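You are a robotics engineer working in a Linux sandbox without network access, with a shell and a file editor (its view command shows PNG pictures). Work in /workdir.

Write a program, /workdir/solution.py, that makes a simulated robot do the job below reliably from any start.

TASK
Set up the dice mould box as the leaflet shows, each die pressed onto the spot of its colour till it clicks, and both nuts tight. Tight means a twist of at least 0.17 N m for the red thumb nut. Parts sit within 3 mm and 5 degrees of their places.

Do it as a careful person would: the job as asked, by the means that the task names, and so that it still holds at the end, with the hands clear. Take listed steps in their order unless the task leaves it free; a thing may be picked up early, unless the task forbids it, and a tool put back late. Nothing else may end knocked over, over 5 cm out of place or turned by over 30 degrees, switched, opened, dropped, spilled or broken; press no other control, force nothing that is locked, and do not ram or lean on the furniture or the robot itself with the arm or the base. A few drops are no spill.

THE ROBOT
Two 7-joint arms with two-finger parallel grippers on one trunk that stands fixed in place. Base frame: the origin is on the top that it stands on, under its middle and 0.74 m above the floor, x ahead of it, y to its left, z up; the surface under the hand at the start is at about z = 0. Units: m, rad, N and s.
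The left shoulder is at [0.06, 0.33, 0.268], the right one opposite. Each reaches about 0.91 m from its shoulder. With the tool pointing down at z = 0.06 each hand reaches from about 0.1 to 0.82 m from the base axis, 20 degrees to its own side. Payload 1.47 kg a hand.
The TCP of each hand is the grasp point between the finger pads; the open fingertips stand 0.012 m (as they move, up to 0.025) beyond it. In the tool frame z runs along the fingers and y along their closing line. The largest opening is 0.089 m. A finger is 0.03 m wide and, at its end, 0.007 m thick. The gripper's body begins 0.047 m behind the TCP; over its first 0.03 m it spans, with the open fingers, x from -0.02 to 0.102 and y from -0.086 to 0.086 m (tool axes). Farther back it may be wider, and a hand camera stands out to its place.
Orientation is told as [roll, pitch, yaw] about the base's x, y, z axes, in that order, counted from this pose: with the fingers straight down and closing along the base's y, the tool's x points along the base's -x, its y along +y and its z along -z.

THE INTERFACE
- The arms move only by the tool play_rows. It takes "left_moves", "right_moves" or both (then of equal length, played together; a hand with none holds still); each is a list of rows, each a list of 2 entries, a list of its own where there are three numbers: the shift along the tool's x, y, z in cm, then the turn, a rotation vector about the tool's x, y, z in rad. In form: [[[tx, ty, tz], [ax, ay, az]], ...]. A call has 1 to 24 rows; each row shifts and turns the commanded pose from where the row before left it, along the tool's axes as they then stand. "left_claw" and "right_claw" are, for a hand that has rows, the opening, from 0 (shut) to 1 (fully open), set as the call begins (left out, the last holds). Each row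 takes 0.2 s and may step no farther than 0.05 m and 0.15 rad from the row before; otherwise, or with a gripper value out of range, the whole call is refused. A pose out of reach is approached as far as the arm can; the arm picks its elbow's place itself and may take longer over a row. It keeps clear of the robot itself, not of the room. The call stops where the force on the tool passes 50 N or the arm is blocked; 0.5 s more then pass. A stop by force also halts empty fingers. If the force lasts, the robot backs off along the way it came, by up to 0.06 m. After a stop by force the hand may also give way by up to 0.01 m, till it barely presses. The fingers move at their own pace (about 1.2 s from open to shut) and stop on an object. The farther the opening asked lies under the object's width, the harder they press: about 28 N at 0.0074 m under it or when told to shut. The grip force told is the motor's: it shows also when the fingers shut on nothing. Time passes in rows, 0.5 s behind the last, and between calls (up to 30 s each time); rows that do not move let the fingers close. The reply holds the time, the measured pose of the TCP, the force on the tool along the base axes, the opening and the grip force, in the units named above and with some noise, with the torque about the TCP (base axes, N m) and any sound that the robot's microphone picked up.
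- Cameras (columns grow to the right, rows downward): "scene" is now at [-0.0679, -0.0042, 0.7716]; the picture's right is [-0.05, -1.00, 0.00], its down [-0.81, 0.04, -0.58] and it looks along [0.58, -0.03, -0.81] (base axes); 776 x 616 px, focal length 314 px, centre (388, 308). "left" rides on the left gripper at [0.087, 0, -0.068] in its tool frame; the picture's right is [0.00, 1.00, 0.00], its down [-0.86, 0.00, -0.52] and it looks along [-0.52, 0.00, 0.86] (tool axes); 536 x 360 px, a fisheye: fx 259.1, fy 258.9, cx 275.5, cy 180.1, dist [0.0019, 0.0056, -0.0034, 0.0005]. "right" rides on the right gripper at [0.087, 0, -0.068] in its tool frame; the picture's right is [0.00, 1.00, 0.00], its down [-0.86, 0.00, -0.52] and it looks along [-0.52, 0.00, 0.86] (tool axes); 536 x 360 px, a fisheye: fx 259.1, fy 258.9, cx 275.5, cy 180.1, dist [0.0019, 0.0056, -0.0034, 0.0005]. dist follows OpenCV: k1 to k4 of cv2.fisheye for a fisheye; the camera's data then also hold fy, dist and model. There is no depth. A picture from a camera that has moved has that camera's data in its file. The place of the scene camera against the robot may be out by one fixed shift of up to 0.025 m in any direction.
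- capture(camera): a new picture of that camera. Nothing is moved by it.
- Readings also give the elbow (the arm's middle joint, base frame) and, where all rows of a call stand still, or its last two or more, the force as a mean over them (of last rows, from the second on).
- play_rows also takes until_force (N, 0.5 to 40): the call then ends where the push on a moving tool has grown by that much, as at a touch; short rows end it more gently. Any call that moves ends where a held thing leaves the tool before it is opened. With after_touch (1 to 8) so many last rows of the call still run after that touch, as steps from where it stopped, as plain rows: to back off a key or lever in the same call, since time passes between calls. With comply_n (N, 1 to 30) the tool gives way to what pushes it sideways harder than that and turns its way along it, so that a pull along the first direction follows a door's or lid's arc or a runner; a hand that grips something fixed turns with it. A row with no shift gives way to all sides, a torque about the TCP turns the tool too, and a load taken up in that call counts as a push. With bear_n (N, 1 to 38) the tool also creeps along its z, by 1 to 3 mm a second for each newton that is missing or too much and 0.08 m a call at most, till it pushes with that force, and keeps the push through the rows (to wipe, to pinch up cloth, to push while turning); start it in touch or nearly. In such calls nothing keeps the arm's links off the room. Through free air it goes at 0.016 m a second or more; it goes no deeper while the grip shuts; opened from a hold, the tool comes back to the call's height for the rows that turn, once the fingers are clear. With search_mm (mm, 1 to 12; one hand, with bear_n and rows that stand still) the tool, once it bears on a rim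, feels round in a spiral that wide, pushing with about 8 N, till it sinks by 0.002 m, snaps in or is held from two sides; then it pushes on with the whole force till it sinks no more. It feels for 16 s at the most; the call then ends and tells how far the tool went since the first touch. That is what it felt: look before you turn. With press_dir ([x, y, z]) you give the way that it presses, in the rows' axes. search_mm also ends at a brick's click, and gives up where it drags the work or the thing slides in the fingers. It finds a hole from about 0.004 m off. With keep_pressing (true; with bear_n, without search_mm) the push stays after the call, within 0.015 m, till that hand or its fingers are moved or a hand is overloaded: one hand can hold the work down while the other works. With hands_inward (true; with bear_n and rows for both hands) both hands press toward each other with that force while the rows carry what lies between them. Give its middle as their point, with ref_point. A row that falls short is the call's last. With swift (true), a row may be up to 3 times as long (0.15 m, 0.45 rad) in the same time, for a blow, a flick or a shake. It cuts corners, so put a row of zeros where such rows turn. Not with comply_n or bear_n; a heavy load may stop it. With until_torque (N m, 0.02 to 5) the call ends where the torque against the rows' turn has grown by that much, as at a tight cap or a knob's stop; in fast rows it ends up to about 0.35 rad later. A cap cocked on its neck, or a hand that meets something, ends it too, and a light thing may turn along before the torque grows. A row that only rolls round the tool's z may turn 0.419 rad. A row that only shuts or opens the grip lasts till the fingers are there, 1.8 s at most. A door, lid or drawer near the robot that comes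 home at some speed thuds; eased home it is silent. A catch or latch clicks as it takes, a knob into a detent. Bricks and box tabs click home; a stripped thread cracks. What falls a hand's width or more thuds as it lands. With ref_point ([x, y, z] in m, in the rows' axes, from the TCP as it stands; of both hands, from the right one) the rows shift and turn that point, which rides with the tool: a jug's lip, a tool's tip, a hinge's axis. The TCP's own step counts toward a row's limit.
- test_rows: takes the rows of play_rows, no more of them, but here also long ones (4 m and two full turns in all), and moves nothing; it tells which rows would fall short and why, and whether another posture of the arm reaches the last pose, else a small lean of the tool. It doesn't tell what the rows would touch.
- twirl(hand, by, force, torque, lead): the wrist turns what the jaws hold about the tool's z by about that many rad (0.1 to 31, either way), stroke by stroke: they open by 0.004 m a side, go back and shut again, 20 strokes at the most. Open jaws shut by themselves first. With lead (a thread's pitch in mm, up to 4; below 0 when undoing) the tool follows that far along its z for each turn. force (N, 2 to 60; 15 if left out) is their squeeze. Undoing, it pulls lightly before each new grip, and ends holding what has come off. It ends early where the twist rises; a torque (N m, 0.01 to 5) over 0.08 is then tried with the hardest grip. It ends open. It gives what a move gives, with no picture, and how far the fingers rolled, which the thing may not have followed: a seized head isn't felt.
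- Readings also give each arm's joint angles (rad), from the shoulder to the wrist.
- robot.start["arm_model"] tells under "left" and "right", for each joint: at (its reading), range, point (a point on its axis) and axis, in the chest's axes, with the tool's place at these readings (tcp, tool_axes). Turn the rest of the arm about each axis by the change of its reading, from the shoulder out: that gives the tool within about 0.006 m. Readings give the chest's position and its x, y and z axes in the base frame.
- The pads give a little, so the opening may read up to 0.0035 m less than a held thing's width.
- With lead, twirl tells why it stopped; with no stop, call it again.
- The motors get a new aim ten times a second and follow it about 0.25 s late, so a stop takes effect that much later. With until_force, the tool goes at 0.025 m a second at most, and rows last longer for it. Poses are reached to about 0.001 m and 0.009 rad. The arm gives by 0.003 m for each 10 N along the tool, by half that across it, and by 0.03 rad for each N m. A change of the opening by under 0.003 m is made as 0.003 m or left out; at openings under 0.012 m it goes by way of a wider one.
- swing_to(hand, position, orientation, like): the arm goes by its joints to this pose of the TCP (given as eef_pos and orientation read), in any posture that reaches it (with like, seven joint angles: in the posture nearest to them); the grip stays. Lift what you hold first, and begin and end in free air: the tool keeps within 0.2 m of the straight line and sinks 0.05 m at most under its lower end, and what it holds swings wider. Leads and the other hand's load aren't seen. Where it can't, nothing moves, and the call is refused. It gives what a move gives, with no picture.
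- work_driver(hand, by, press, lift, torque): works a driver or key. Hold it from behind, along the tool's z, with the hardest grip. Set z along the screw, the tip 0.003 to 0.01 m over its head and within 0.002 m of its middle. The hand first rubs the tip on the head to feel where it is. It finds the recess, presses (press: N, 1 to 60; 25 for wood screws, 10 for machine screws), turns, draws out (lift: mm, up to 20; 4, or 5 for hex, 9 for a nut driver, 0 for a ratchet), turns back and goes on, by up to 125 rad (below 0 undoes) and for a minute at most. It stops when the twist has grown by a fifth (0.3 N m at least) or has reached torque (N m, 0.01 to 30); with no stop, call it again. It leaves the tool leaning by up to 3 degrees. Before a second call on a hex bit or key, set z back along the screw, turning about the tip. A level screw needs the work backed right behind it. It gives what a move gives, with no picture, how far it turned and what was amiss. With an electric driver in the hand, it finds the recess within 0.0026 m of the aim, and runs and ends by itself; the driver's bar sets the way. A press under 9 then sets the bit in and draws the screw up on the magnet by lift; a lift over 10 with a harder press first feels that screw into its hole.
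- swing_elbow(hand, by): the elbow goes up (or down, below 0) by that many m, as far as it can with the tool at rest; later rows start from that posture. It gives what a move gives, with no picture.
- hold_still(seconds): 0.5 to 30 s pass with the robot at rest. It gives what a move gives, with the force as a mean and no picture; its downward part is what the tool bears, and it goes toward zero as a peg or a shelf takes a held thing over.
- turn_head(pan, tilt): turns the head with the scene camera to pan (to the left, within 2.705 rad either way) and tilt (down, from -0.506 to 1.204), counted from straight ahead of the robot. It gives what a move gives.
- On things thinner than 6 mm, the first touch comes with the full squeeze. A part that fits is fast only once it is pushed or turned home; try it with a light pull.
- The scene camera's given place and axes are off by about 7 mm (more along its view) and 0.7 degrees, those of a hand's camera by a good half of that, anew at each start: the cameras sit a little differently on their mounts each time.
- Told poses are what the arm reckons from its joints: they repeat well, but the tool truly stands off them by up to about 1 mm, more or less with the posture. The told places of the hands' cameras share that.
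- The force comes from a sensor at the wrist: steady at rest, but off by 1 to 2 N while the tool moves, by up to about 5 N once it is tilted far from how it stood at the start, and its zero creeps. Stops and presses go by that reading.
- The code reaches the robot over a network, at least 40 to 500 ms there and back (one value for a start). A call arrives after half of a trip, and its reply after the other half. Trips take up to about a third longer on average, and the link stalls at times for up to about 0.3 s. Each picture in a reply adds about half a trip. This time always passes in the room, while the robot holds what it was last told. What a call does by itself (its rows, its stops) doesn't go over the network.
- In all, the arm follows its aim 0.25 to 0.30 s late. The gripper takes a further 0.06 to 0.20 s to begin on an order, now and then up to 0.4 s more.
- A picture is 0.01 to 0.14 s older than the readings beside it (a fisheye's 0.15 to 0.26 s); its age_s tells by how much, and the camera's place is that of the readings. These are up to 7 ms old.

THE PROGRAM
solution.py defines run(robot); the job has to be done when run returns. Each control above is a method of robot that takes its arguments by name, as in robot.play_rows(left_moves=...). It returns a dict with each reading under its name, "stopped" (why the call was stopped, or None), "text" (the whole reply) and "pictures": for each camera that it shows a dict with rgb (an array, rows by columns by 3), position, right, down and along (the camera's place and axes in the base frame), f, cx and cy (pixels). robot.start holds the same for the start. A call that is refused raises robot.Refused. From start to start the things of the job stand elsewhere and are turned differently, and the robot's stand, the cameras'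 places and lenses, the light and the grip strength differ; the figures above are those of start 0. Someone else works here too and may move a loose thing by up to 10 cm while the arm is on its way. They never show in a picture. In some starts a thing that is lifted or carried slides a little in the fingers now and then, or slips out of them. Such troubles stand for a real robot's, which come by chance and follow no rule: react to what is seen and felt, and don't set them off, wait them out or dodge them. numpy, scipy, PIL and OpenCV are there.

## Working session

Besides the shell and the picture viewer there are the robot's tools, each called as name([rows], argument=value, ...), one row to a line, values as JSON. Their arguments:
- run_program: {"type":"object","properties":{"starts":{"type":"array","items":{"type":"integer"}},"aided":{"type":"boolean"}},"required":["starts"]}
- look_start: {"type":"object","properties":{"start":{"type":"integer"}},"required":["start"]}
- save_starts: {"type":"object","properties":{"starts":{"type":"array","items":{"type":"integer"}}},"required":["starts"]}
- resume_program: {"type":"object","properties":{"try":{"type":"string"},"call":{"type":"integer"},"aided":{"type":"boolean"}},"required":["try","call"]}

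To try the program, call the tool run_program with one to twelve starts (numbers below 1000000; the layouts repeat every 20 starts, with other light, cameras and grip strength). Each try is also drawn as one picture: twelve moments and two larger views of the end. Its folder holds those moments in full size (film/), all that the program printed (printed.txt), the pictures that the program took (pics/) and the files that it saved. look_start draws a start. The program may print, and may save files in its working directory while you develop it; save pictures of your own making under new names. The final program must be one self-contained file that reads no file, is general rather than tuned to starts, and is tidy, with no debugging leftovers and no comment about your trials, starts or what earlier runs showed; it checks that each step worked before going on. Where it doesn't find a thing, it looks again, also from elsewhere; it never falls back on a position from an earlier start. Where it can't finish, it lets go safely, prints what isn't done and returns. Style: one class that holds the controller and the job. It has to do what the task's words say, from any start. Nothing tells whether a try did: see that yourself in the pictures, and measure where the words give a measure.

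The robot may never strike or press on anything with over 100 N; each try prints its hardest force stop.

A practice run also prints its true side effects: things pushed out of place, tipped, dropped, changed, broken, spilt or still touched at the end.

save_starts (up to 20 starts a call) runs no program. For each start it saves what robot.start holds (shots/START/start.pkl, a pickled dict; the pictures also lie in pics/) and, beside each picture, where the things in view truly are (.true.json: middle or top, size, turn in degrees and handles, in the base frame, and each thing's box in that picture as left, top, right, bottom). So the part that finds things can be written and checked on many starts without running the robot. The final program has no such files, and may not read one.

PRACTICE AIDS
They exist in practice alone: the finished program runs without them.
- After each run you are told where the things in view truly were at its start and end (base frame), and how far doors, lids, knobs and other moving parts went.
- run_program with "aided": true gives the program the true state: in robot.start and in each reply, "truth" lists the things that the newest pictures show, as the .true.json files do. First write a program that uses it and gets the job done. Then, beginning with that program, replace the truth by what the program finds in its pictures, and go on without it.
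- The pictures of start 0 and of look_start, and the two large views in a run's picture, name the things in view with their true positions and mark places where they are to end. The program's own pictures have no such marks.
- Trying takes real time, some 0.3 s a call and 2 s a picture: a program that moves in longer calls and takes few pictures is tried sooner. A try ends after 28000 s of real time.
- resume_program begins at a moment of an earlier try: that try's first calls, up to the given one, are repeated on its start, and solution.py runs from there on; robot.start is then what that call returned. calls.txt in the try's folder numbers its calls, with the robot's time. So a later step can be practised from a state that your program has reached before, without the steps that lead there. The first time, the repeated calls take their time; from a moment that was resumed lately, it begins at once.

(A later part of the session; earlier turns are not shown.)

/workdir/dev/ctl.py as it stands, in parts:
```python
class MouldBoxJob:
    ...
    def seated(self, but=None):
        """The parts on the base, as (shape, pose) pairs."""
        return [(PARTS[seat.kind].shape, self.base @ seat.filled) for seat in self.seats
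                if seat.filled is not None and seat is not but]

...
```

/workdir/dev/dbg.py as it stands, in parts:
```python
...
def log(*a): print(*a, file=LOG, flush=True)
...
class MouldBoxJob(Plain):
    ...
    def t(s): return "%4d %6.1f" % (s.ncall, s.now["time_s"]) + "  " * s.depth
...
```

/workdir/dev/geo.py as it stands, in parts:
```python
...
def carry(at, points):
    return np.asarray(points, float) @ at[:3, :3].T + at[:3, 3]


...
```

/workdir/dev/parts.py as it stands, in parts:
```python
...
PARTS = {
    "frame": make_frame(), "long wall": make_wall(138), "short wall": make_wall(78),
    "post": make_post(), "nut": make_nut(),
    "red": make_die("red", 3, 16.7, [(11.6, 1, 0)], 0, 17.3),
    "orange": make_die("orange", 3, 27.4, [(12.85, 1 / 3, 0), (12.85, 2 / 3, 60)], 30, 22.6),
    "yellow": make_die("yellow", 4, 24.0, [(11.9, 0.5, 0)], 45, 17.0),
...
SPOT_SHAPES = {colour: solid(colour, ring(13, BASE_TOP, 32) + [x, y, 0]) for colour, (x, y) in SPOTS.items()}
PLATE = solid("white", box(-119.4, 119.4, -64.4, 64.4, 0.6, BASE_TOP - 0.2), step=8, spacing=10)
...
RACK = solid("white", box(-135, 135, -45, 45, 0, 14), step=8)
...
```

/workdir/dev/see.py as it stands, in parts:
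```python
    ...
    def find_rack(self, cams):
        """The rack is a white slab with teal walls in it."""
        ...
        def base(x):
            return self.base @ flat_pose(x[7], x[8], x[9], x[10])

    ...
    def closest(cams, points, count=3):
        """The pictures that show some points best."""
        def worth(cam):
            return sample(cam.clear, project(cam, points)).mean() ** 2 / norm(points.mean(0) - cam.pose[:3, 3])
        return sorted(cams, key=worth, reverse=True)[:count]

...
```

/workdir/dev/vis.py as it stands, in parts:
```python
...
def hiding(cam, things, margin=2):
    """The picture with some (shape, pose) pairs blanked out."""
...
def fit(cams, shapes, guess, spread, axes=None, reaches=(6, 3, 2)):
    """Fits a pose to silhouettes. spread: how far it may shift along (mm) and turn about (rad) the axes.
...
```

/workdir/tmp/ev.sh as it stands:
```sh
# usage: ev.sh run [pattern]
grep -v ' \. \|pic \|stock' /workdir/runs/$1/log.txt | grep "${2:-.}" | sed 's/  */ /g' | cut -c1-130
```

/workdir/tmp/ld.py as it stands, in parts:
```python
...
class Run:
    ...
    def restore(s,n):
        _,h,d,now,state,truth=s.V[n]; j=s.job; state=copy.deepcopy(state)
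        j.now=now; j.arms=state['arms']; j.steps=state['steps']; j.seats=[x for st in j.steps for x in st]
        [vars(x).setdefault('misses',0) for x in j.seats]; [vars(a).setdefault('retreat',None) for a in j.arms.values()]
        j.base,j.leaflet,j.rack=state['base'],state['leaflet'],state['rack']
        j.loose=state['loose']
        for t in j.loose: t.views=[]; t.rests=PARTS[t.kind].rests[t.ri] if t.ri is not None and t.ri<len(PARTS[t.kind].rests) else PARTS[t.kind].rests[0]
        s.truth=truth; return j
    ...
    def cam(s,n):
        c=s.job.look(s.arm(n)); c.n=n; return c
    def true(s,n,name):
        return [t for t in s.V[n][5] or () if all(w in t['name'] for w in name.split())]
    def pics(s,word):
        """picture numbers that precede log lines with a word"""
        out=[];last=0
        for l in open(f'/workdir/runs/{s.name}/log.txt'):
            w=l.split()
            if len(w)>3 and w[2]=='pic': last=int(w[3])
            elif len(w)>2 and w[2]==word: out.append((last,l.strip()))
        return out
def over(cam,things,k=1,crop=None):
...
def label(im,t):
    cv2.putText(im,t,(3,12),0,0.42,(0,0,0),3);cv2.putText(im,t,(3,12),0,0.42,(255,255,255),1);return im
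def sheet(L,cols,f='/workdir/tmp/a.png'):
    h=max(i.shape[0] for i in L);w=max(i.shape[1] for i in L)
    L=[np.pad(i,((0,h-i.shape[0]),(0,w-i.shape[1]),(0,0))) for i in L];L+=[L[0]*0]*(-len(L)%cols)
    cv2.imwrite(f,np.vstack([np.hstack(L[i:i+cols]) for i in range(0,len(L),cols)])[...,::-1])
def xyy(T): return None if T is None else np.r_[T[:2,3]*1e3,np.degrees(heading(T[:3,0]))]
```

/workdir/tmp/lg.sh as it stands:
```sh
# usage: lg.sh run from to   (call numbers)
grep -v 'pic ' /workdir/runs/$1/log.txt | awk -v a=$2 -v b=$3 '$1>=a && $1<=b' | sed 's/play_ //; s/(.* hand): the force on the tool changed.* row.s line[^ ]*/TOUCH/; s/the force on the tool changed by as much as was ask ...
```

View /workdir/runs/019_start18/film.png

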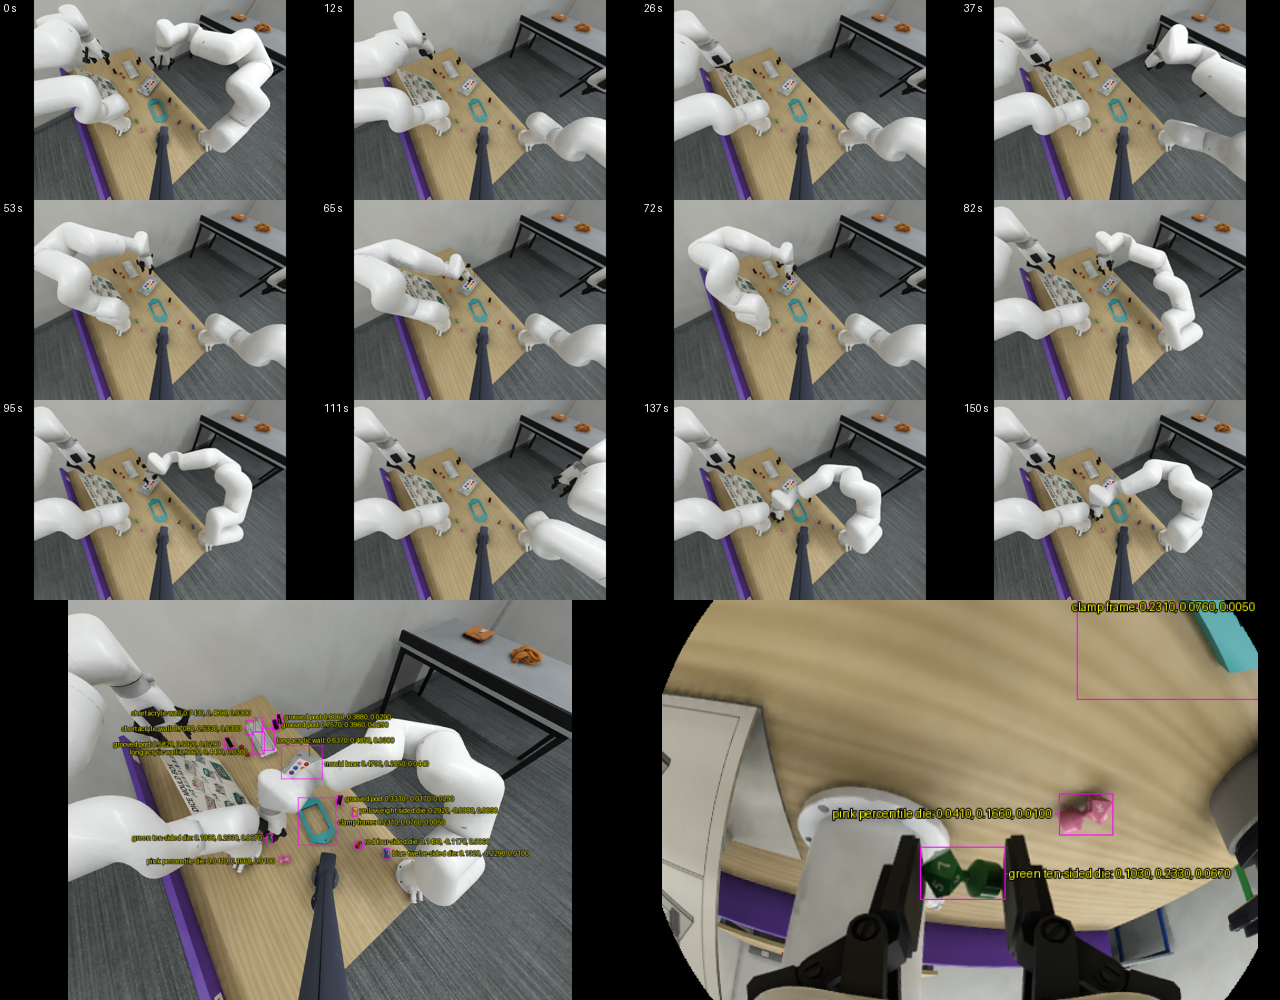

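```bash
cd /workdir && sh tmp/ev.sh 019_start11 | awk '$1>=420' | cut -c1-150 | head -120
```

```text
 433 700.6 base True 0.75 [0.1 0.1 0. ] -1.1
 433 700.6 hunt blue 
 445 729.0 hunt -> True
 445 729.0 fill blue
 445 729.0 choose blue right False 16.3 [ 314.3 -246.5 26.5] open 34
 448 737.0 inspect blue 0.67 [ 0.1 -0.3 -0.1] truth [-0.5 -0.1 0.5]
 448 737.0 choose blue right False 15.1 [ 314.2 -246.6 26.5] open 26
 451 742.2 !! fill the fingers met something
 451 742.2 free_hands
 453 747.0 survey blue
 485 784.3 base True 0.76 [-0.1 0. 0. ] -1.1
 485 784.3 fill blue
 485 784.3 choose blue right False 17.7 [ 336.2 -224. 27. ] open 37
 488 792.9 inspect blue 0.69 [ 0. -0.8 -0.2] truth [-0.4 -0.1 0.6]
 488 792.9 choose blue right False 16.8 [ 314.3 -246.7 26.1] open 34
 491 796.0 inspect blue 0.72 [ 0.1 0.1 -0. ] truth [-0.5 -0.2 0.7]
 491 796.0 choose blue right False 16.6 [ 314.3 -246.5 26. ] open 26
 494 801.9 !! fill the fingers met something
 494 801.9 free_hands
 496 806.7 survey blue
 530 845.3 base True 0.75 [ 0.1 -0.1 0. ] 2.1
 530 845.3 fill blue
 530 845.3 choose blue right False 17.7 [ 336. -223.7 27.7] open 37
 533 853.8 inspect blue 0.71 [ 0.6 -0.6 0.1] truth [-1. -0.5 0. ]
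 533 853.8 choose blue right False 16.9 [ 337. -224.6 27.6] open 37
 536 860.0 meeting None cpu 0.0
 536 860.0 set_down right
 540 870.7 fill blue
 540 870.7 choose blue right False 5.1 [413.3 -12.2 26.5] open 34
 543 872.9 inspect blue 0.75 [-0.6 -0.4 -0.6] truth [-0.8 0.7 0.6]
 543 872.9 choose blue right False 5.1 [412.4 -12.3 26.4] open 34
 546 878.9 meeting ('1.2', array([340. , 273.7, 42.8]), array([ 0. , 0.7, -0.7])) cpu 0.1
 546 878.9 hand_over right 
 549 884.5 load blue 1 True 0.84 [ -0.3 0.1 -0. -23. 6.6 5.6] truth [-1.1 -0.8 0.6]
 553 889.3 load blue 2 True 0.47 [-0.1 0. -0.1 -6.5 -3. -1.7]|0.47 [-0.1 -0. -0.2 -6.1 -2.8 -0.1]|0.34 [ 2.5 0.4 -2.9 -0.3 -119.3 
 562 908.1 put_in left blue
 565 914.4 base True 0.93 [-1.1 0.6 -0. ] -3.6
 565 914.4 load blue 1 True 0.47 [ -0.8 -0.2 -0. 2.6 -11.2 -3.4] truth [-0.9 -0.7 -0.3]
 565 914.4 lower_in left 0.005
 568 920.8 lower_in -> True
 568 920.8 press left 20
 575 929.2 feel_top left 0.001150458882307255
 578 934.3 feel_top -> -0.0005000000000000004
 578 934.3 press left 36
 584 940.9 fill pink
 584 940.9 choose pink right False 11.5 [ 253. -330.7 29.8] open 39
 589 951.1 inspect pink 0.65 [ 0.1 0.1 -0.4] truth [-0.1 0.3 -0. ]
 589 951.1 choose pink right False 11.0 [ 253.1 -330.5 29.3] open 40
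 592 957.2 set_down right
 596 969.2 fill pink
 596 969.2 choose pink right False 5.1 [ 393.6 -170.1 26.5] open 34
 599 972.0 inspect pink 0.45 [-0.2 0.2 -0.1] truth [-0.1 0.1 -0.3]
 599 972.0 choose pink right False 5.0 [ 393.2 -169.5 26.1] open 34
 602 978.0 meeting ('2.1', array([390. , -75.2, 73.6]), array([ 0. , 0.7, -0.7])) cpu 0.9
 602 978.0 hand_over right 
 605 984.6 load pink 1 False 0.06 [ 0.2 0.1 0. 0. 1. -0.8] truth [-1.1 -1. -1. ]
 609 990.6 load pink 2 True 0.38 [ -0.2 0. 0.2 -3.9 33.1 -20.8]|0.39 [-0.9 -0.1 0. -0.3 56.1 -7.6]|0.10 [ 0.3 0.2 1.2 -14.5 -234.8
 617 1002.9 put_in left pink
 620 1008.8 base True 0.97 [-0.2 0.1 0. ] 1.0
 620 1008.8 load pink 1 True 0.68 [ 0.5 0.1 0. -14.1 -0.7 -11.4] truth [-1. 0.6 -1.5]
 620 1008.8 lower_in left 0.005
 624 1015.8 lower_in -> True
 624 1015.8 press left 20
 630 1022.6 feel_top left 0.002194122818533685
 633 1028.1 feel_top -> -0.0006000000000000033
 633 1028.1 press left 36
 639 1034.7 fill post
 639 1034.7 choose post right True 1.2 [353.9 13.4 63.2] open 36
 644 1047.6 inspect post 0.60 [-0.2 -0.9 -0.1] truth [-0.7 0.5 0.8]
 644 1047.6 choose post right True 0.4 [353.7 12.5 63.1] open 36
 647 1053.4 put_in right post
 650 1059.0 base True 0.69 [ 0.7 -0.8 -0. ] 1.1
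 650 1059.0 load post 1 True 0.54 [ 0.1 0.1 0. -0.8 1.2 0.2] truth [0.2 0.2 0.5]
 650 1059.0 lower_in right 0.007
 656 1070.2 lower_in -> True
 658 1072.8 feel_top right 0
 661 1078.1 feel_top -> -0.0012999999999999956
 662 1079.1 fill post
 662 1079.1 choose post right True 0.6 [361.6 73.1 63.2] open 36
 665 1082.9 inspect post 0.59 [-0.1 -1.4 -0.1] truth [-0.5 0.3 0.8]
 665 1082.9 choose post right True 0.2 [361.5 71.7 63.1] open 36
 668 1088.6 put_in right post
 671 1094.4 base True 0.80 [-0. -0.6 -0. ] -0.5
 671 1094.4 load post 1 True 0.52 [ 0.2 0.3 0. -2.3 1.1 0.9] truth [-0.8 1.1 0.1]
 671 1094.4 lower_in right 0.007
 677 1105.8 lower_in -> True
 679 1109.0 feel_top right 0
 682 1114.2 feel_top -> -0.0007999999999999952
 683 1115.2 fill post
 683 1115.2 choose post left True 0.8 [542.3 367.2 63.2] open 36
 688 1124.7 inspect post 0.80 [-0.8 -0.4 -0.1] truth [ 0.4 -0.8 0.8]
 688 1124.7 choose post left True 0.4 [541.6 366.8 63.1] open 36
 691 1130.7 put_in left post
 694 1136.5 base True 0.73 [-0.8 1. 0. ] -0.9
 694 1136.5 load post 1 True 0.66 [ 0.3 -0.2 0. 4.8 -13.7 -1. ] truth [0.3 0.3 0.7]
 694 1136.5 lower_in left 0.007
 698 1142.5 lower_in -> True
 700 1145.4 feel_top left 0
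 703 1150.7 feel_top -> -0.0010999999999999899
 704 1151.7 fill post
 704 1151.7 choose post left True 0.6 [572.6 262.6 63.2] open 36
 707 1155.2 inspect post 0.80 [-0.3 -0.4 -0.1] truth [-0.2 -0.2 0.9]
 707 1155.2 choose post left True 0.2 [572.2 262.2 63.1] open 36
 710 1160.9 put_in left post
 713 1167.0 base True 0.95 [ 0. -0.1 -0. ] -0.4
 713 1167.0 load post 1 True 0.80 [ 0. 0.3 0. -4.3 -19.7 0.9] truth [-0. -0.8 0.3]
 713 1167.0 lower_in left 0.007
 719 1176.3 lower_in -> True
 721 1179.1 feel_top left 0
 724 1184.3 feel_top -> -0.0012999999999999956
 725 1185.3 fill long wall
 725 1185.3 choose long wall left True 0.8 [452.2 151. 63.7] open 20
 731 1191.6 inspect long wall 0.91 [-0.1 0. 0.5] truth [-0.1 -1. 1.1]
 731 1191.6 choose long wall left True 0.3 [452.1 151. 64.3] open 20
 734 1197.4 put_in left long wall
 737 1201.4 base True 0.95 [ 0.4 0.5 -0. ] -0.1
 741 1210.3 side 1 base 0.33 [ 1.1 -0.1 0.1 -0.1 -0.4 0.3] cpu 0.5
 741 1210.3 load long wall 2 True 0.73 [ 0.8 0.2 -2.4 -0.2 0.3 -0.1]|0.72 [ 0.8 0.2 -2.5 -0.1 0.1 -0.3]|0.72 [ 0.9 0.1 -10.5 -0.6 
 741 1210.3 slot_in left 0.05
 745 1219.9 slot_in -> True
```

View /workdir/runs/019_start11/film.png

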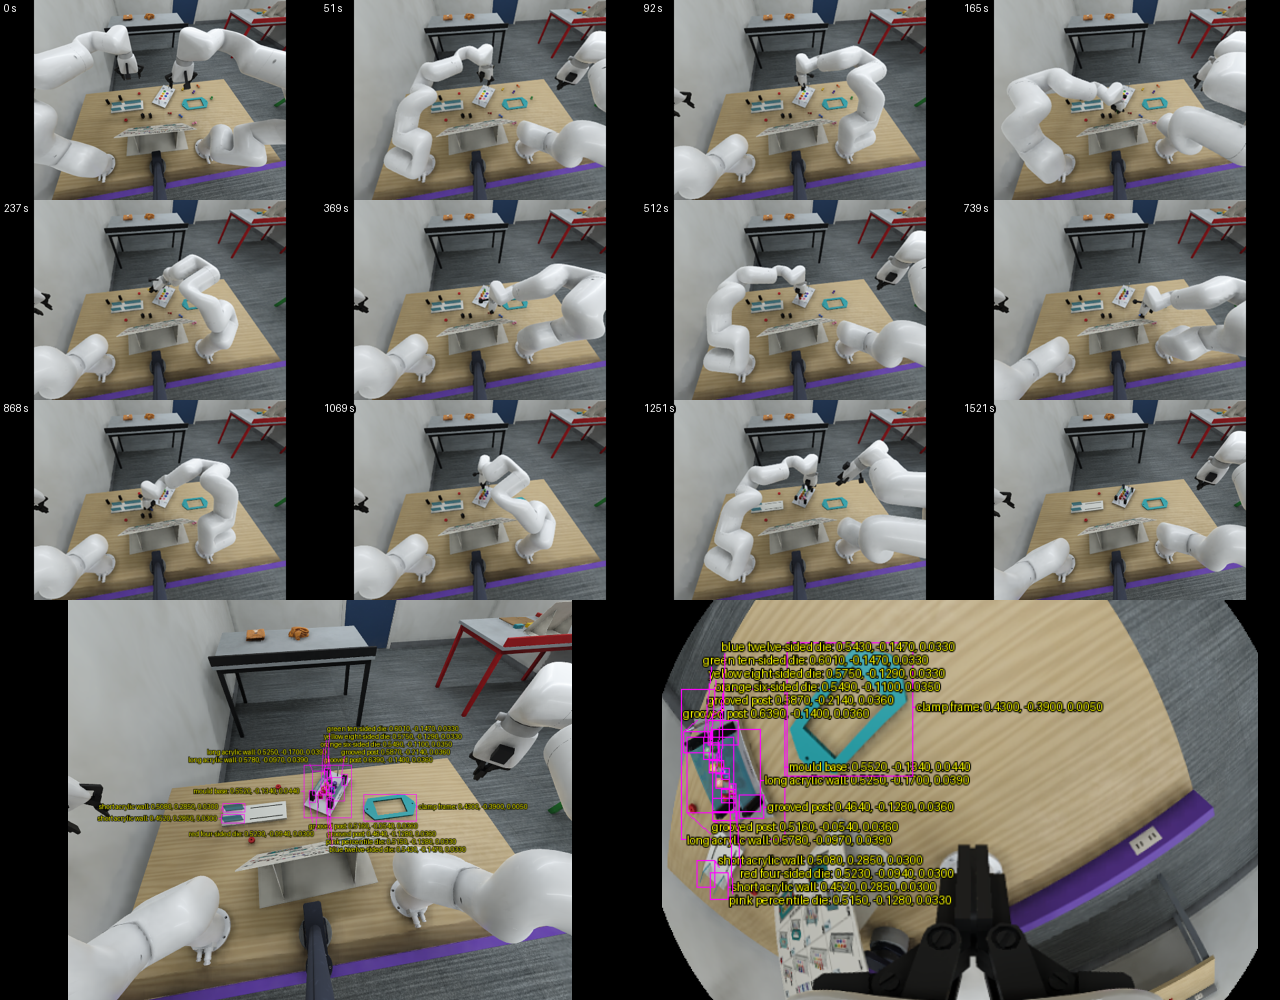

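```bash
cd /workdir && sh tmp/ev.sh 019_start11 | awk '$1<420' | grep -v 'load\|base True\|lower_in\|feel_top\|press' | cut -c1-150; sh tmp/ev.sh 019_start11 | awk '$1>745' | cut -c1-150; sh tmp/lg.sh 019_start11 780 830 220
```

```text
 0 0.0 get_ready
 54 72.1 eye left 6 [ 0.5 -1.6 -8.5 3.8 -0.9 1.6 -0.8] [ 552.3 -133.7 0. ] -35.048411976182514
 74 104.8 eye right 6 [-1.4 -3.6 -4.5 3.9 -3.6 -0.5 -4. ] [ 553. -134.6 0. ] -34.9821902792159
 76 112.9 survey green 
 76 112.9 fill green
 76 112.9 choose green right False 12.2 [ 475. -570.1 26.2] open 34
 79 128.2 inspect green 0.75 [-0.5 -0.5 0.1] truth [-0.3 1.1 -0.5]
 79 128.2 choose green right False 11.9 [ 474.4 -570.8 26.4] open 34
 82 133.9 meeting ('1.9', array([ 280. , -423.6, 73.7]), array([ 0.3, 0.6, -0.7])) cpu 0.3
 82 133.9 hand_over right 
 97 160.9 set_down left
 101 171.8 fill green
 101 171.8 choose green right True 1.0 [374.4 -50.6 44.3] open 38
 106 184.2 inspect green 0.77 [ 0.8 -0.6 -0.6] truth [-1.2 0.3 0.3]
 106 184.2 choose green right True 0.3 [375.2 -51.3 43.6] open 38
 109 190.4 put_in right green
 133 222.4 fill yellow
 133 222.4 choose yellow right False 3.5 [ 593.8 -316.4 26.2] open 34
 136 225.5 inspect yellow 0.77 [-0.2 -1.2 0.3] truth [-0.1 0.7 0.4]
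 136 225.5 choose yellow right False 3.2 [ 593.6 -317.7 26.4] open 34
 139 231.6 meeting ('1.6', array([590. , -26.7, 42.8]), array([ 0. , 0.7, -0.7])) cpu 0.0
 139 231.6 hand_over right 
 156 263.9 put_in left yellow
 169 282.6 fill orange
 169 282.6 choose orange right False 4.6 [ 642.2 -485.8 26.2] open 34
 174 294.8 inspect orange 0.70 [ 0.2 -0.7 0.1] truth [-1.2 1.2 -1.4]
 174 294.8 choose orange right False 4.0 [ 642.3 -485.4 27. ] open 34
 177 300.7 meeting ('1.7', array([ 279.6, -424.5, 41.2]), array([ 0.3, 0.6, -0.7])) cpu 0.1
 177 300.7 hand_over right 
 192 327.7 put_in left orange
 213 357.2 fill red
 213 357.2 choose red right False 4.1 [ 360.4 -164.6 27.8] open 34
 218 370.3 inspect red 0.53 [-0.5 -0.4 -0.7] truth [-0.3 -0.1 -1.6]
 218 370.3 choose red right False 3.2 [ 360.4 -165.2 27.2] open 34
 221 376.3 meeting ('1.5', array([340. , 274.7, 44. ]), array([ 0. , 0.8, -0.7])) cpu 0.1
 221 376.3 hand_over right 
 236 399.1 !! hand_over stopped in row 14 (right hand): the arm was blocked (arm near the robot's body); the commanded pose is now
 236 399.1 !! fill stopped in row 14 (right hand): the arm was blocked (arm near the robot's body); the commanded pose is now the 
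 236 399.1 free_hands
 242 416.1 set_down left
 247 433.9 survey red
 279 470.2 fill red
 279 470.2 choose red left True 0.9 [422.9 -2.2 49. ] open 33
 282 480.4 inspect red 0.89 [-0.2 -0.1 0. ] truth [ 1.3 -1.7 0.4]
 282 480.4 choose red left True 0.3 [422.7 -2.3 49. ] open 33
 285 486.6 put_in left red
 308 518.0 fill purple
 308 518.0 choose purple right False 3.9 [ 544.8 -408.2 26.3] open 34
 312 527.4 inspect purple 0.80 [-1. -0.4 0.3] truth 
 312 527.4 choose purple right False 3.5 [ 544.1 -408.5 26.6] open 34
 315 533.6 meeting ('1.8', array([ 600.2, -374.2, 42.8]), array([-0.3, 0.6, -0.7])) cpu 0.1
 315 533.6 hand_over right 
 335 570.0 put_in left purple
 349 591.2 fill blue
 349 591.2 choose blue left False 16.8 [ 335.7 -222.3 27.5] open 37
 352 595.1 inspect blue 0.81 [ 0.4 -2.6 0.1] truth [ 0.1 -0.5 0.1]
 352 595.1 choose blue left False 14.3 [ 313.6 -246.1 26.7] open 34
 355 598.4 inspect blue 0.78 [ 0.1 0. -0.3] truth [-0. -0.5 0.3]
 355 598.4 choose blue left False 14.5 [ 313.7 -246.1 26.3] open 34
 358 602.6 !! fill the fingers met something
 358 602.6 free_hands
 361 611.0 survey blue
 393 646.8 fill blue
 393 646.8 choose blue right False 15.9 [ 314.8 -246.6 26.3] open 34
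 396 655.8 inspect blue 0.68 [ 0.2 -0.7 -0.2] truth [-0.5 -0.1 0.6]
 396 655.8 choose blue right False 13.2 [ 314.3 -246.6 26. ] open 34
 399 660.2 !! fill the fingers met something
 399 660.2 free_hands
 401 665.1 survey blue
 747 1222.7 feel_top left 0.0014052558962802941
 750 1228.2 feel_top -> -0.001700000000000007
 751 1229.2 fill long wall
 751 1229.2 choose long wall left True 0.8 [508.7 151.1 64.5] open 20
 757 1235.3 inspect long wall 0.90 [-0.8 0.1 -0.8] truth [ 0.1 -1.2 1.7]
 757 1235.3 choose long wall left True 0.3 [507.9 151.2 63.7] open 20
 760 1241.2 put_in left long wall
 763 1246.5 base True 0.94 [ 0.1 -0.2 -0. ] 0.6
 767 1255.5 side 1 base 0.15 [ 1.1 0.2 0.1 -0. -0.2 -0. ] cpu 0.6
 767 1255.5 load long wall 2 True 0.76 [ 1.3 -0. -0.9 -0.8 10. 2. ]|0.76 [ 1.5 -0. -0.9 -0.5 13.3 1.7]|0.75 [ 1.4 -0. -8.9 -0.6 13
 767 1255.5 slot_in left 0.05
 771 1264.8 slot_in -> True
 773 1267.2 feel_top left 0
 776 1272.9 feel_top -> -0.001700000000000007
 777 1274.0 fill short wall
 777 1274.0 choose short wall right True 5.2 [452. 281.2 63.4] open 20
 779 1285.4 !! fill stopped in row 23 (right hand): the arm was blocked (upper arm on something outside); the commanded pose is no
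 779 1285.4 free_hands
 782 1293.8 survey short wall
 814 1331.1 base False 0.24 [0. 0. 0.] 0.0
 814 1331.1 base True 0.38 [-1.9 1. 0. ] -49.5
 814 1331.1 hunt short wall 
 849 1408.2 hunt -> False
 875 1443.8 base False 0.23 [0. 0. 0.] 0.0
 875 1443.8 base True 0.40 [-1.4 0.5 0. ] -50.2
 875 1443.8 hunt short wall 
 909 1520.6 hunt -> False
 909 1520.6 fill short wall
 909 1520.6 !! fill no short wall part is in reach
 909 1520.6 free_hands
 780 1287.8 . r 8 [494.1 160.1 147.8] F [-0.3 -0.6 0.6] w19.6 
 781 1289.1 . r 4 [492.2 147.3 186.3] F [-0.1 -0.5 0.4] w19.6 
 782 1293.8 . r 20 [ 303.5 -535.8 340.3] F [-0.6 -0.7 0.7] w19.6 
 782 1293.8 survey short wall
 783 1296.2 . l 5 _claw=0 [458.4 460.1 319.5] F [ 1.7 -1.2 0.8] w0.0 
 786 1299.7 . l 8 _claw=0 [542.4 201.5 319.3] F [ 1.2 -0.7 0.8] w0.0 
 789 1303.1 . l 4 _claw=0 [441.2 110.6 319. ] F [ 0.7 -0.8 0.6] w0.0 
 792 1305.9 . l 5 _claw=0 [272.3 118.1 329.6] F [ 1.1 -0.7 0.9] w0.0 
 795 1311.3 . l 14 _claw=0 [305.1 535.1 330.7] F [ 1.2 -0.6 0.8] w0.0 
 798 1313.4 . l 1 [305. 535. 339.9] F [ 1.2 -0.7 0.8] w0.0 
 799 1315.2 . r 5 _claw=0 [ 458.3 -459.5 319.9] F [ 0. -0.5 0.2] w0.0 
 802 1318.8 . r 8 _claw=0 [ 542.1 -200.2 319.9] F [-0.6 -0.8 0.4] w0.0 
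 805 1321.6 . r 4 _claw=0 [ 440.5 -110.1 320. ] F [ 0. -0.6 0.5] w0.0 
 808 1324.4 . r 5 _claw=0 [ 271.3 -118.1 330.4] F [-0.6 -0.7 0.6] w0.0 
 811 1329.1 . r 14 _claw=0 [ 304.2 -535.8 330.3] F [-0.1 -0.3 0.2] w0.0 
 814 1331.1 . r 1 [ 304.2 -535.1 340.6] F [-0.2 -0.4 0.3] w0.0 
 814 1331.1 base False 0.24 [0. 0. 0.] 0.0
 814 1331.1 base True 0.38 [-1.9 1. 0. ] -49.5
 814 1331.1 stock frame [ 431 -390 5] 0.78 z1.0 | short wall [740 -81 2] 0.06 z-0.0 | short wall [ 816 -221 2] 0.09 z-0.0 | nut [615 96 6] 0.78 z1.0 | nut [354 211 6] 0.73 z1.0
 814 1331.1 hunt short wall 
 815 1337.1 . l 16 _claw=0.67 [725.1 164.7 180.9] F [ 1. -0.5 0.7] w59.6 
 818 1342.2 . l 16 _claw=0.67 [689.5 158. 181.2] F [ 1.2 -0.3 0.6] w59.6 
 821 1348.8 . l 24 _claw=0.67 [696. 182.8 181.4] F [ 1.1 -0.6 0.8] w59.6 
 822 1351.0 . l 7 _claw=0.67 [697.3 188.3 181.4] F [ 1.1 -0.6 0.9] w59.6 
 825 1355.8 . l 15 [305. 535.8 340.6] F [ 1.3 -0.5 1. ] w59.6 
 826 1357.5 . swing l 0 [304.9 535.5 340.3] F [ 1.2 -0.4 0.8] w59.9 
 827 1362.4 . l 15 _claw=0.67 [751.1 266.9 146.6] F [ 1.1 -0.3 1. ] w59.6 
 830 1367.4 . l 16 _claw=0.67 [736.4 251.7 146. ] F [ 1.4 -0.3 0.9] w59.6 
```

```bash
cd /workdir && sh tmp/ev.sh 019_start14 | awk '$1<420' | grep -v 'load\|base True\|lower_in\|feel_top\|press\|inspect\|choose' | cut -c1-150; sh tmp/ev.sh 019_start14 | awk '$1>=420 && $1<900' | cut -c1-150
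```

```text
 0 0.0 get_ready
 54 85.3 eye left 6 [ 1.5 5.2 -3.8 -1.2 -2.6 8.5 -3.3] [495.2 87.3 0. ] -120.56409544698326
 74 120.6 eye right 6 [ 1.4 2.3 10. -7.1 1.3 -2.6 -5.8] [494.7 87.7 0. ] -120.37121970872914
 76 129.4 survey green 
 76 129.4 fill green
 82 153.3 meeting ('1.9', array([ 590. , -325. , 43.7]), array([ 0. , 0.7, -0.7])) cpu 0.3
 82 153.3 hand_over right 
 98 188.1 put_in left green
 109 205.9 fill yellow
 115 216.7 meeting ('1.5', array([ 340. , -324.1, 73. ]), array([-0. , -0.7, -0.7])) cpu 0.2
 115 216.7 hand_over left 
 132 250.8 put_in right yellow
 147 291.0 fill orange
 154 308.6 meeting ('1.3', array([590. , -23.8, 40.6]), array([-0. , -0.7, -0.7])) cpu 0.1
 154 308.6 hand_over left 
 170 340.6 put_in right orange
 192 375.2 fill red
 198 386.9 meeting ('1.3', array([ 590. , -324.8, 45.8]), array([ 0. , 0.8, -0.7])) cpu 0.1
 198 386.9 hand_over right 
 214 418.3 put_in left red
 229 442.1 fill purple
 238 463.0 meeting ('1.4', array([ 590. , -325.8, 42.2]), array([ 0. , 0.7, -0.7])) cpu 0.1
 238 463.0 hand_over right 
 253 492.2 put_in left purple
 267 514.1 fill blue
 273 525.4 meeting ('1.7', array([ 340. , -323.2, 43.9]), array([-0. , -0.7, -0.7])) cpu 0.1
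 273 525.4 hand_over left 
 289 556.3 put_in right blue
 303 596.5 fill pink
 309 609.2 meeting ('1.9', array([590. , -74.5, 42.6]), array([ 0. , 0.7, -0.7])) cpu 0.1
 309 609.2 hand_over right 
 327 647.7 put_in left pink
 341 672.3 fill post
 347 682.9 put_in left post
 361 722.4 fill post
 367 733.1 put_in left post
 382 765.1 fill post
 388 775.9 put_in left post
 401 797.9 fill post
 410 811.6 put_in left post
 420 843.6 feel_top left 0
 423 849.1 feel_top -> -0.0008999999999999841
 424 850.3 fill long wall
 424 850.3 choose long wall left True 1.2 [451.9 350.4 64.1] open 20
 430 857.3 inspect long wall 0.89 [0.3 0.3 0.2] truth [-0.2 -0.7 1.1]
 430 857.3 choose long wall left True 0.8 [452.2 350.7 64.3] open 20
 433 863.9 put_in left long wall
 437 873.0 base True 0.93 [-0.8 0.6 -0. ] 6.7
 441 883.2 side 1 base 0.14 [0.2 0.2 0.1 0.1 0.2 0.5] cpu 0.4
 441 883.2 load long wall 2 True 0.80 [ 0.4 -0.1 -0.5 -0.1 3. 0.8]|0.81 [ 0.4 -0.1 -0.5 -0. 3.3 0.8]|0.80 [ 0.3 -0.2 -8.5 0.4 3.1 
 441 883.2 slot_in left 0.05
 444 892.3 slot_in -> True
 446 895.4 feel_top left 0
 449 901.2 feel_top -> -0.0016000000000000042
 450 902.3 fill long wall
 450 902.3 choose long wall left True 1.1 [509. 448.8 64.7] open 20
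 456 909.5 inspect long wall 0.79 [-0.7 6.7 -1.7] truth [ -0.3 -105.5 2.4]
 456 909.5 choose long wall left True 0.6 [508.3 455.5 63. ] open 20
 459 916.1 put_in left long wall
 462 921.3 base True 0.95 [ 0.1 -0.1 0. ] 1.3
 466 932.0 side 1 base 0.21 [ 0. -0.7 0.1 0.1 0.4 0.5] cpu 0.5
 466 932.0 load long wall 2 True 0.54 [-0.2 0. -2.3 3.5 2. -0.2]|0.57 [-0. 0. -3.6 3.8 -6.2 -0.1]|0.57 [ 0. 0. -11.1 3.9 -7. 0.3] 
 466 932.0 slot_in left 0.05
 471 943.4 slot_in -> True
 473 946.1 feel_top left 3.201914567065034e-05
 476 951.8 feel_top -> -0.0014000000000000123
 477 953.0 fill short wall
 477 953.0 choose short wall left True 1.8 [508.5 333.6 64.9] open 20
 483 959.4 inspect short wall 0.76 [ -0.6 -12.3 -1.2] truth [-56.8 163.7 1.7]
 483 959.4 choose short wall left True 1.5 [507.8 321.3 63.7] open 20
 486 962.2 inspect short wall 0.80 [-0.1 0.1 0.2] truth [-56.7 163.6 1.5]
 486 962.2 choose short wall left True 1.5 [507.7 321.4 63.9] open 20
 489 968.8 put_in left short wall
 492 975.5 base False 0.09 [0. 0. 0.] 0.0
 492 975.5 !! put_in the base is not where it was
 492 975.5 !! fill the base is not where it was
 492 975.5 free_hands
 493 977.7 set_down left
 497 988.3 survey short wall
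 530 1033.2 base False 0.07 [0. 0. 0.] 0.0
 530 1033.2 base True 0.42 [ 0.7 -3. 0. ] 9.8
 530 1033.2 hunt short wall 
 541 1060.5 hunt -> True
 541 1060.5 survey short wall
 573 1104.7 base True 0.34 [ 0.1 -0.2 0. ] 0.1
 573 1104.7 fill short wall
 573 1104.7 choose short wall left False 5.9 [368.6 227.7 23.8] open 58
 576 1111.6 inspect short wall 0.73 [-0.8 -0.2 -0.6] truth [ 91.8 -84.9 37.7]
 576 1111.6 choose short wall left False 5.4 [367.7 227.5 23.3] open 58
 579 1118.7 meeting ('1.5', array([378.7, 365.5, 59.2]), array([-0. , -0.7, -0.7])) cpu 0.1
 579 1118.7 hand_over left 
 583 1130.1 load short wall 1 True 0.66 [ 0.1 0.4 0.1 1. -11.7 7.8] truth [109.8 134.9 -14.5]
 587 1138.3 load short wall 2 True 0.41 [-0.3 0.1 0.2 10.9 13. 0.5]|0.39 [ 0.8 -0.1 -0.9 9.7 2.8 0.4]|0.16 [ -9. -0.1 6.1 2.4 -139
 594 1153.3 put_in right short wall
 597 1159.7 base True 0.76 [-0.7 1. 0. ] 0.9
 601 1168.5 side 1 base 0.48 [ 0.9 0.8 -0.8 0.1 0.5 0.3] cpu 0.3
 601 1168.5 load short wall 2 True 0.59 [ 1.7 -0.1 -0.9 0.5 -8.5 -4.6]|0.61 [ -1.5 -0.2 -1.1 4.2 -30.5 -3.1]|0.61 [ 2.5 -0.1 -8.9 
 601 1168.5 slot_in right 0.05
 631 1205.1 slot_in -> False
 634 1207.5 base True 0.85 [-0.1 -0.2 0. ] -0.3
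 638 1217.9 side 1 base 0.55 [ 0. 0.7 -0.4 0.2 0. -0.2] cpu 0.3
 638 1217.9 load short wall 2 True 0.64 [-0.1 0. 0.6 -2.5 -6.4 -2.9]|0.68 [ -3.2 -0.1 0.6 -5.6 -17.6 -7.1]|0.64 [ 0.2 0. -7.2 -2.6
 638 1217.9 slot_in right 0.05
 669 1257.8 slot_in -> False
 672 1260.4 base True 0.85 [0.2 0.2 0. ] 0.2
 676 1270.7 side 1 base 0.52 [ 0.6 0.8 -0.7 0.1 0.7 1. ] cpu 0.3
 676 1270.7 load short wall 2 True 0.64 [-0.6 -0. -0.2 -3. -5.9 -0.6]|0.69 [ -3.4 -0.1 -0.4 -5.6 -14.2 -5.2]|0.62 [ -0.2 -0. -8.1 
 676 1270.7 slot_in right 0.05
 704 1307.3 slot_in -> False
 705 1308.4 !! put_in the short wall part does not go into its seat
 705 1308.4 !! fill the short wall part does not go into its seat
 705 1308.4 free_hands
 706 1310.0 set_down right
 710 1320.2 survey short wall
 745 1371.3 base True 0.37 [ 0.5 -1.2 0. ] -0.4
 745 1371.3 hunt short wall 
 758 1402.8 hunt -> True
 758 1402.8 survey short wall
 790 1448.1 base True 0.39 [0.1 0.1 0. ] -2.4
 790 1448.1 fill short wall
 790 1448.1 choose short wall left True 1.9 [451.2 486.1 65.1] open 20
 796 1457.1 inspect short wall 0.87 [ 0. -0.8 -0.8] truth [-0.2 -0.4 1.2]
 796 1457.1 choose short wall left True 1.4 [451.2 485.4 64.2] open 20
 799 1463.6 put_in left short wall
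 802 1470.7 base True 0.79 [-0. 0.7 0. ] 1.4
 806 1481.8 side 1 base 0.17 [ 0. -0.5 0.4 -0.1 -0.2 -0.1] cpu 0.5
 806 1481.8 load short wall 2 True 0.70 [-0.7 -0. -0.9 3.6 0.7 -2. ]|0.71 [-0.7 -0. -1. 3.4 3.9 -1.8]|0.70 [-0.8 -0. -8.9 3.3 2.1 
 806 1481.8 slot_in left 0.05
 810 1492.2 slot_in -> True
 812 1494.9 feel_top left 0
 815 1500.4 feel_top -> -0.0015000000000000013
 816 1502.4 fill short wall
 816 1502.4 choose short wall left False 4.5 [549.9 -73.5 24.2] open 66
 819 1506.1 inspect short wall 0.75 [ 0.2 0.3 -1. ] truth [-129.6 104.4 37.8]
 819 1506.1 choose short wall left False 4.4 [550.2 -73. 23.3] open 66
 822 1513.2 meeting ('0.8', array([ 550.5, -234.2, 59.4]), array([ 0. , -0.7, -0.7])) cpu 0.1
 822 1513.2 hand_over left 
 825 1518.0 load short wall 1 True 0.76 [ 0.2 -0.1 0.1 0.2 -10.2 -1.9] truth [-138.8 257.6 -6.1]
 829 1524.1 load short wall 2 True 0.51 [-0.1 -0.3 0.1 -0.5 5.7 3. ]|0.55 [-0. 0.3 -2.2 4.6 2.5 3.6]|0.35 [-0.7 0.1 12.9 -0.7 5. 2
 838 1543.4 put_in right short wall
 841 1548.8 base True 0.73 [-1.1 -0.3 0. ] 6.3
 845 1558.5 side 1 base 0.12 [ 0.1 0.9 -0.1 0. 0. -0.8] cpu 0.3
 845 1558.5 load short wall 2 True 0.63 [-0.6 -0.1 -0.8 1.5 -0.1 -1.5]|0.65 [-1.9 -0.1 -0.3 2.2 37.7 -1.1]|0.64 [-2.2 -0.1 -8.2 2.
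 845 1558.5 slot_in right 0.05
 878 1598.6 slot_in -> False
 881 1600.9 base True 0.77 [0.3 0.1 0. ] -1.4
 885 1610.7 side 1 base 0.12 [ 0.1 0.6 0.2 0. 0.1 -0.4] cpu 0.3
 885 1610.7 load short wall 2 True 0.62 [ 0.9 -0.1 -0.7 -1.2 0.8 -1. ]|0.62 [ 0.3 -0.1 -0.5 -1.1 19.8 -1. ]|0.64 [-1.1 -0.1 -8. -1
 885 1610.7 slot_in right 0.05
```

View /workdir/runs/019_start14/film.png

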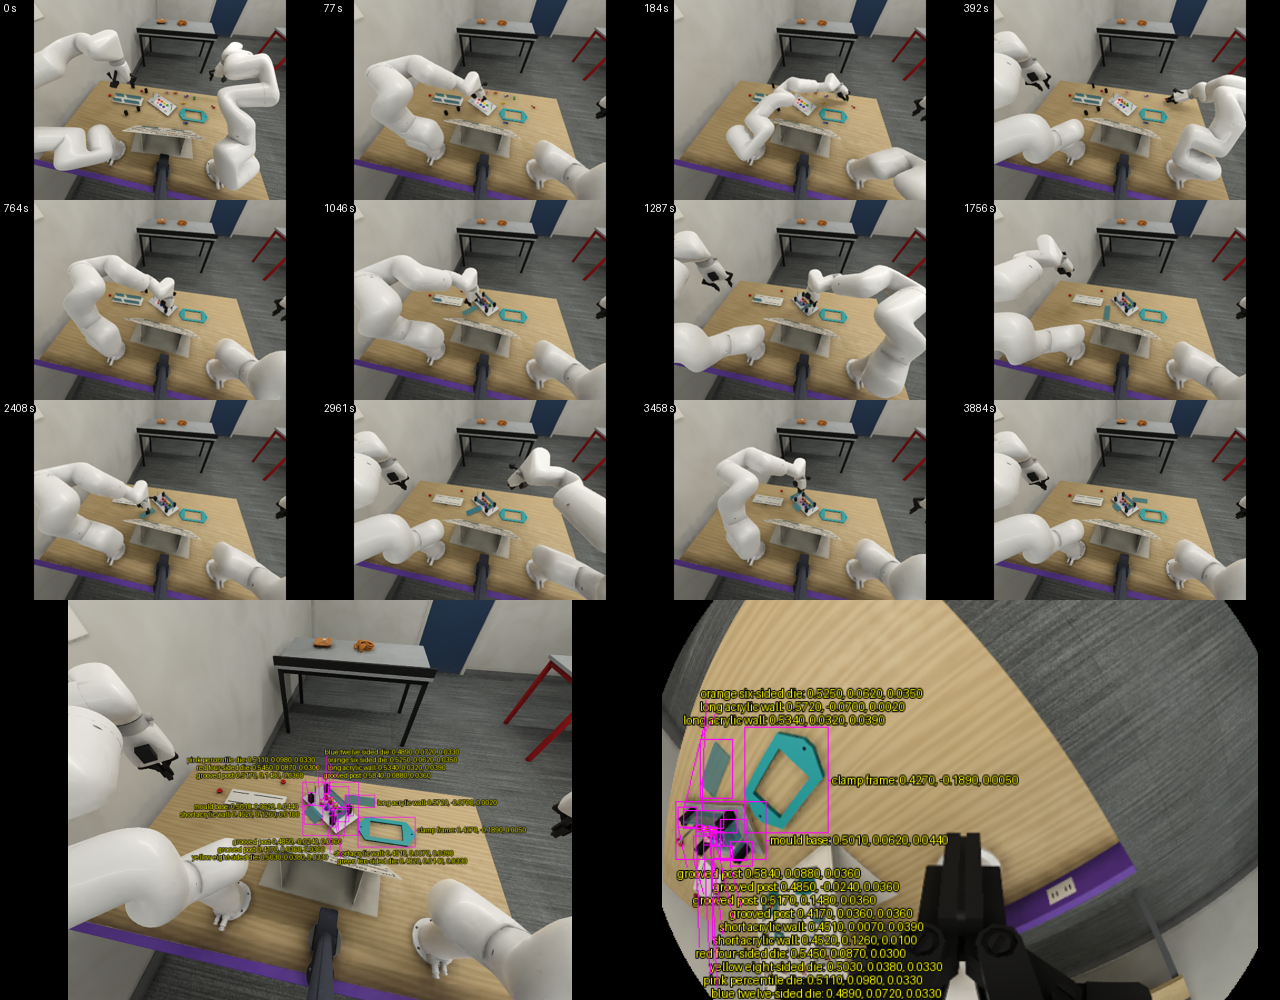

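```bash
cd /workdir && grep -m1 stock runs/019_start14/log.txt | tr '|' '\n'; cat > tmp/z1.py <<'E'
exec(open('/workdir/tmp/ld.py').read())
r=Run('019_start14')
print(r.pics('inspect')[-30:][:0])
j=r.restore(23)
print(xyy(j.rack))
L=[]
for n in (1,2,3,5,11,14):
    c=r.cam(n)
    L.append(label(over(c,[(PARTS[t.kind].shape,t.pose) for t in j.loose if 'wall' in t.kind]+[(RACK,j.rack)],2,([.48,.41,.03],90)),str(n)))
sheet(L,3)
E
export OMP_NUM_THREADS=1 OPENBLAS_NUM_THREADS=1; timeout 300 python tmp/z1.py; cat tmp/mk2.sh; ls tmp/*.py | tr '\n' ' '
```

```text
  76  129.4     stock frame [ 430 -190    5] 0.65 z1.0 
 long wall [452 350  29] 0.59 z1.0 
 long wall [509 449  29] 0.61 z1.0 
 short wall [508 334  29] 0.57 z1.0 
 short wall [452 486  29] 0.47 z1.0 
 post [337 361  28] 0.60 z1.0 
 post [649 405  28] 0.58 z1.0 
 post [394 274  28] 0.50 z1.0 
 post [609 265  28] 0.32 z1.0 
 nut [504 594   6] 0.71 z1.0 
 nut [616 312   6] 0.58 z1.0 
 red [ 549 -367    8] 0.48 z-0.1 
 orange [654 -24  11] 0.68 z0.1 
 yellow [ 540 -101    9] 0.78 z-0.0 
 green [ 621 -203   11] 0.49 z0.1 
 pink [647  61  10] 0.56 z0.1 
 blue [ 348 -130   10] 0.62 z0.1 
 purple [ 629 -128   11] 0.62 z0.1
[]
[480. 400.  90.]
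# usage: mk2.sh drop starts...
d=$1; shift; export OMP_NUM_THREADS=1 OPENBLAS_NUM_THREADS=1
echo "$@" | tr ' ' '\n' | xargs -P2 -I{} sh -c "timeout 560 python /workdir/tmp/mock.py {} $d > /workdir/tmp/mo{}.txt 2>&1"
for s in "$@"; do uniq -c /workdir/tmp/mo$s.txt | tail -n 9 | cut -c1-160; done
tmp/ba.py tmp/c1.py tmp/col.py tmp/e1.py tmp/ed.py tmp/f2.py tmp/fitdice.py tmp/ld.py tmp/leaf.py tmp/m.py tmp/mock.py tmp/mont.py tmp/off.py tmp/sol_015.py tmp/stat.py tmp/sw.py tmp/sw2.py tmp/t1.py tmp/t2.py tmp/t3.py tmp/t4.py tmp/t5.py tmp/t6.py tmp/t7.py tmp/t8.py tmp/t9.py tmp/u1.py tmp/u2.py tmp/u3.py tmp/u4.py tmp/u5.py tmp/u6.py tmp/u7.py tmp/u8.py tmp/v.py tmp/x1.py tmp/x2.py tmp/y1.py tmp/y2.py tmp/y3.py tmp/y4.py tmp/y5.py tmp/y6.py tmp/y7.py tmp/y8.py tmp/z1.py 
```

View /workdir/tmp/a.png

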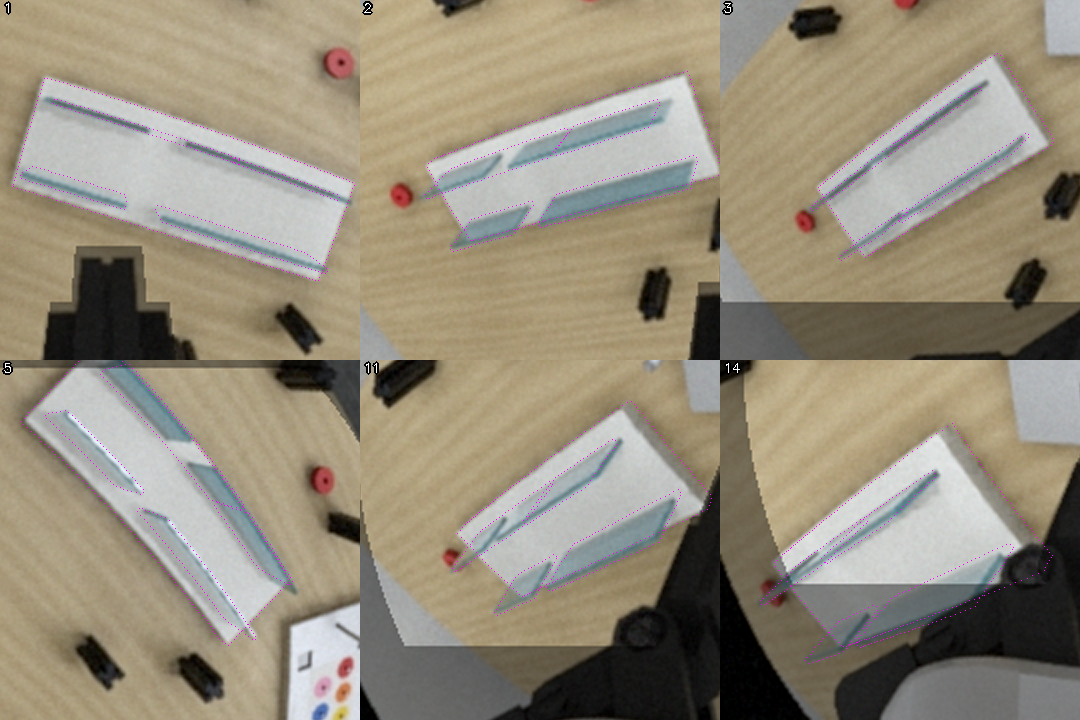

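```bash
cd /workdir && grep -n 'pic ' runs/019_start11/log.txt | awk '$2>780 && $2<816'; cat > tmp/z2.py <<'E'
exec(open('/workdir/tmp/ld.py').read())
r=Run('019_start11')
ns=[int(l.split()[3]) for l in open('/workdir/runs/019_start11/log.txt') if ' pic ' in l and 782<int(l.split()[0])<815]
j=r.restore(ns[0])
print(r.true(ns[1],'base'))
cams=[r.cam(n) for n in ns]
print(xyy(j.base),xyy(j.rack))
near=j.closest(cams,carry(j.base,PLATE.points))
L=[]
cov=j.seated()
for c in near:
    h=hiding(c,cov)
    f=fit([h],[PLATE,*SPOT_SHAPES.values()],j.base,(4,4,0,0,0,.04),reaches=(9,6,3,2))
    print(c.n,f.score,f.seen,f.agree,f.x*1e3,[(p.count,p.visible,len(p.place)) for p in f.pairs])
    L.append(label(over(h,[(s,f.pose) for s in [PLATE,*SPOT_SHAPES.values()]],3,(j.base[:3,3],70)),str(c.n)))
j.find_rack(cams); print(xyy(j.rack))
sheet(L,3)
E
export OMP_NUM_THREADS=1 OPENBLAS_NUM_THREADS=1; timeout 300 python tmp/z2.py
```

```text
916: 785 1297.3   pic 130 left
918: 788 1300.7   pic 131 left
920: 791 1304.1   pic 132 left
922: 794 1307.0   pic 133 left
924: 797 1312.4   pic 134 left
927: 801 1316.2   pic 135 right
929: 804 1319.8   pic 136 right
931: 807 1322.7   pic 137 right
933: 810 1325.5   pic 138 right
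935: 813 1330.1   pic 139 right
[{'name': 'mould base', 'centre': [0.552, -0.134, 0.044], 'size': [0.24, 0.13, 0.088], 'yaw': -35.0, 'tilt': 0, 'foot_top_z': [0.0, 0.088]}]
[ 552.3 -133.7  -35. ] [480. 200.  90.]
137 0.3792407187750636 0.16143497757847533 29.59973810039371 [ 0.7 -0.1  0.  -0.  -0.   2.4] [(46, 36, 35), (24, 0, 0), (25, 0, 0), (26, 0, 0), (26, 0, 0), (25, 0, 0), (25, 0, 0), (26, 0, 0)]
135 0.34507170347611604 0.1437908496732026 18.47858972114601 [-0.4  5.5 -0.  -0.  -0.   4.6] [(33, 22, 21), (17, 0, 0), (17, 0, 0), (17, 0, 0), (16, 0, 0), (18, 0, 0), (18, 0, 0), (17, 0, 0)]
139 0.2199026331686273 0.1322314049586777 9.312876514691364 [  1.4   6.2   0.   -0.    0.  -18.1] [(27, 16, 16), (13, 0, 0), (13, 0, 0), (13, 0, 0), (13, 0, 0), (14, 0, 0), (14, 0, 0), (14, 0, 0)]
[735. 160.  86.]
```

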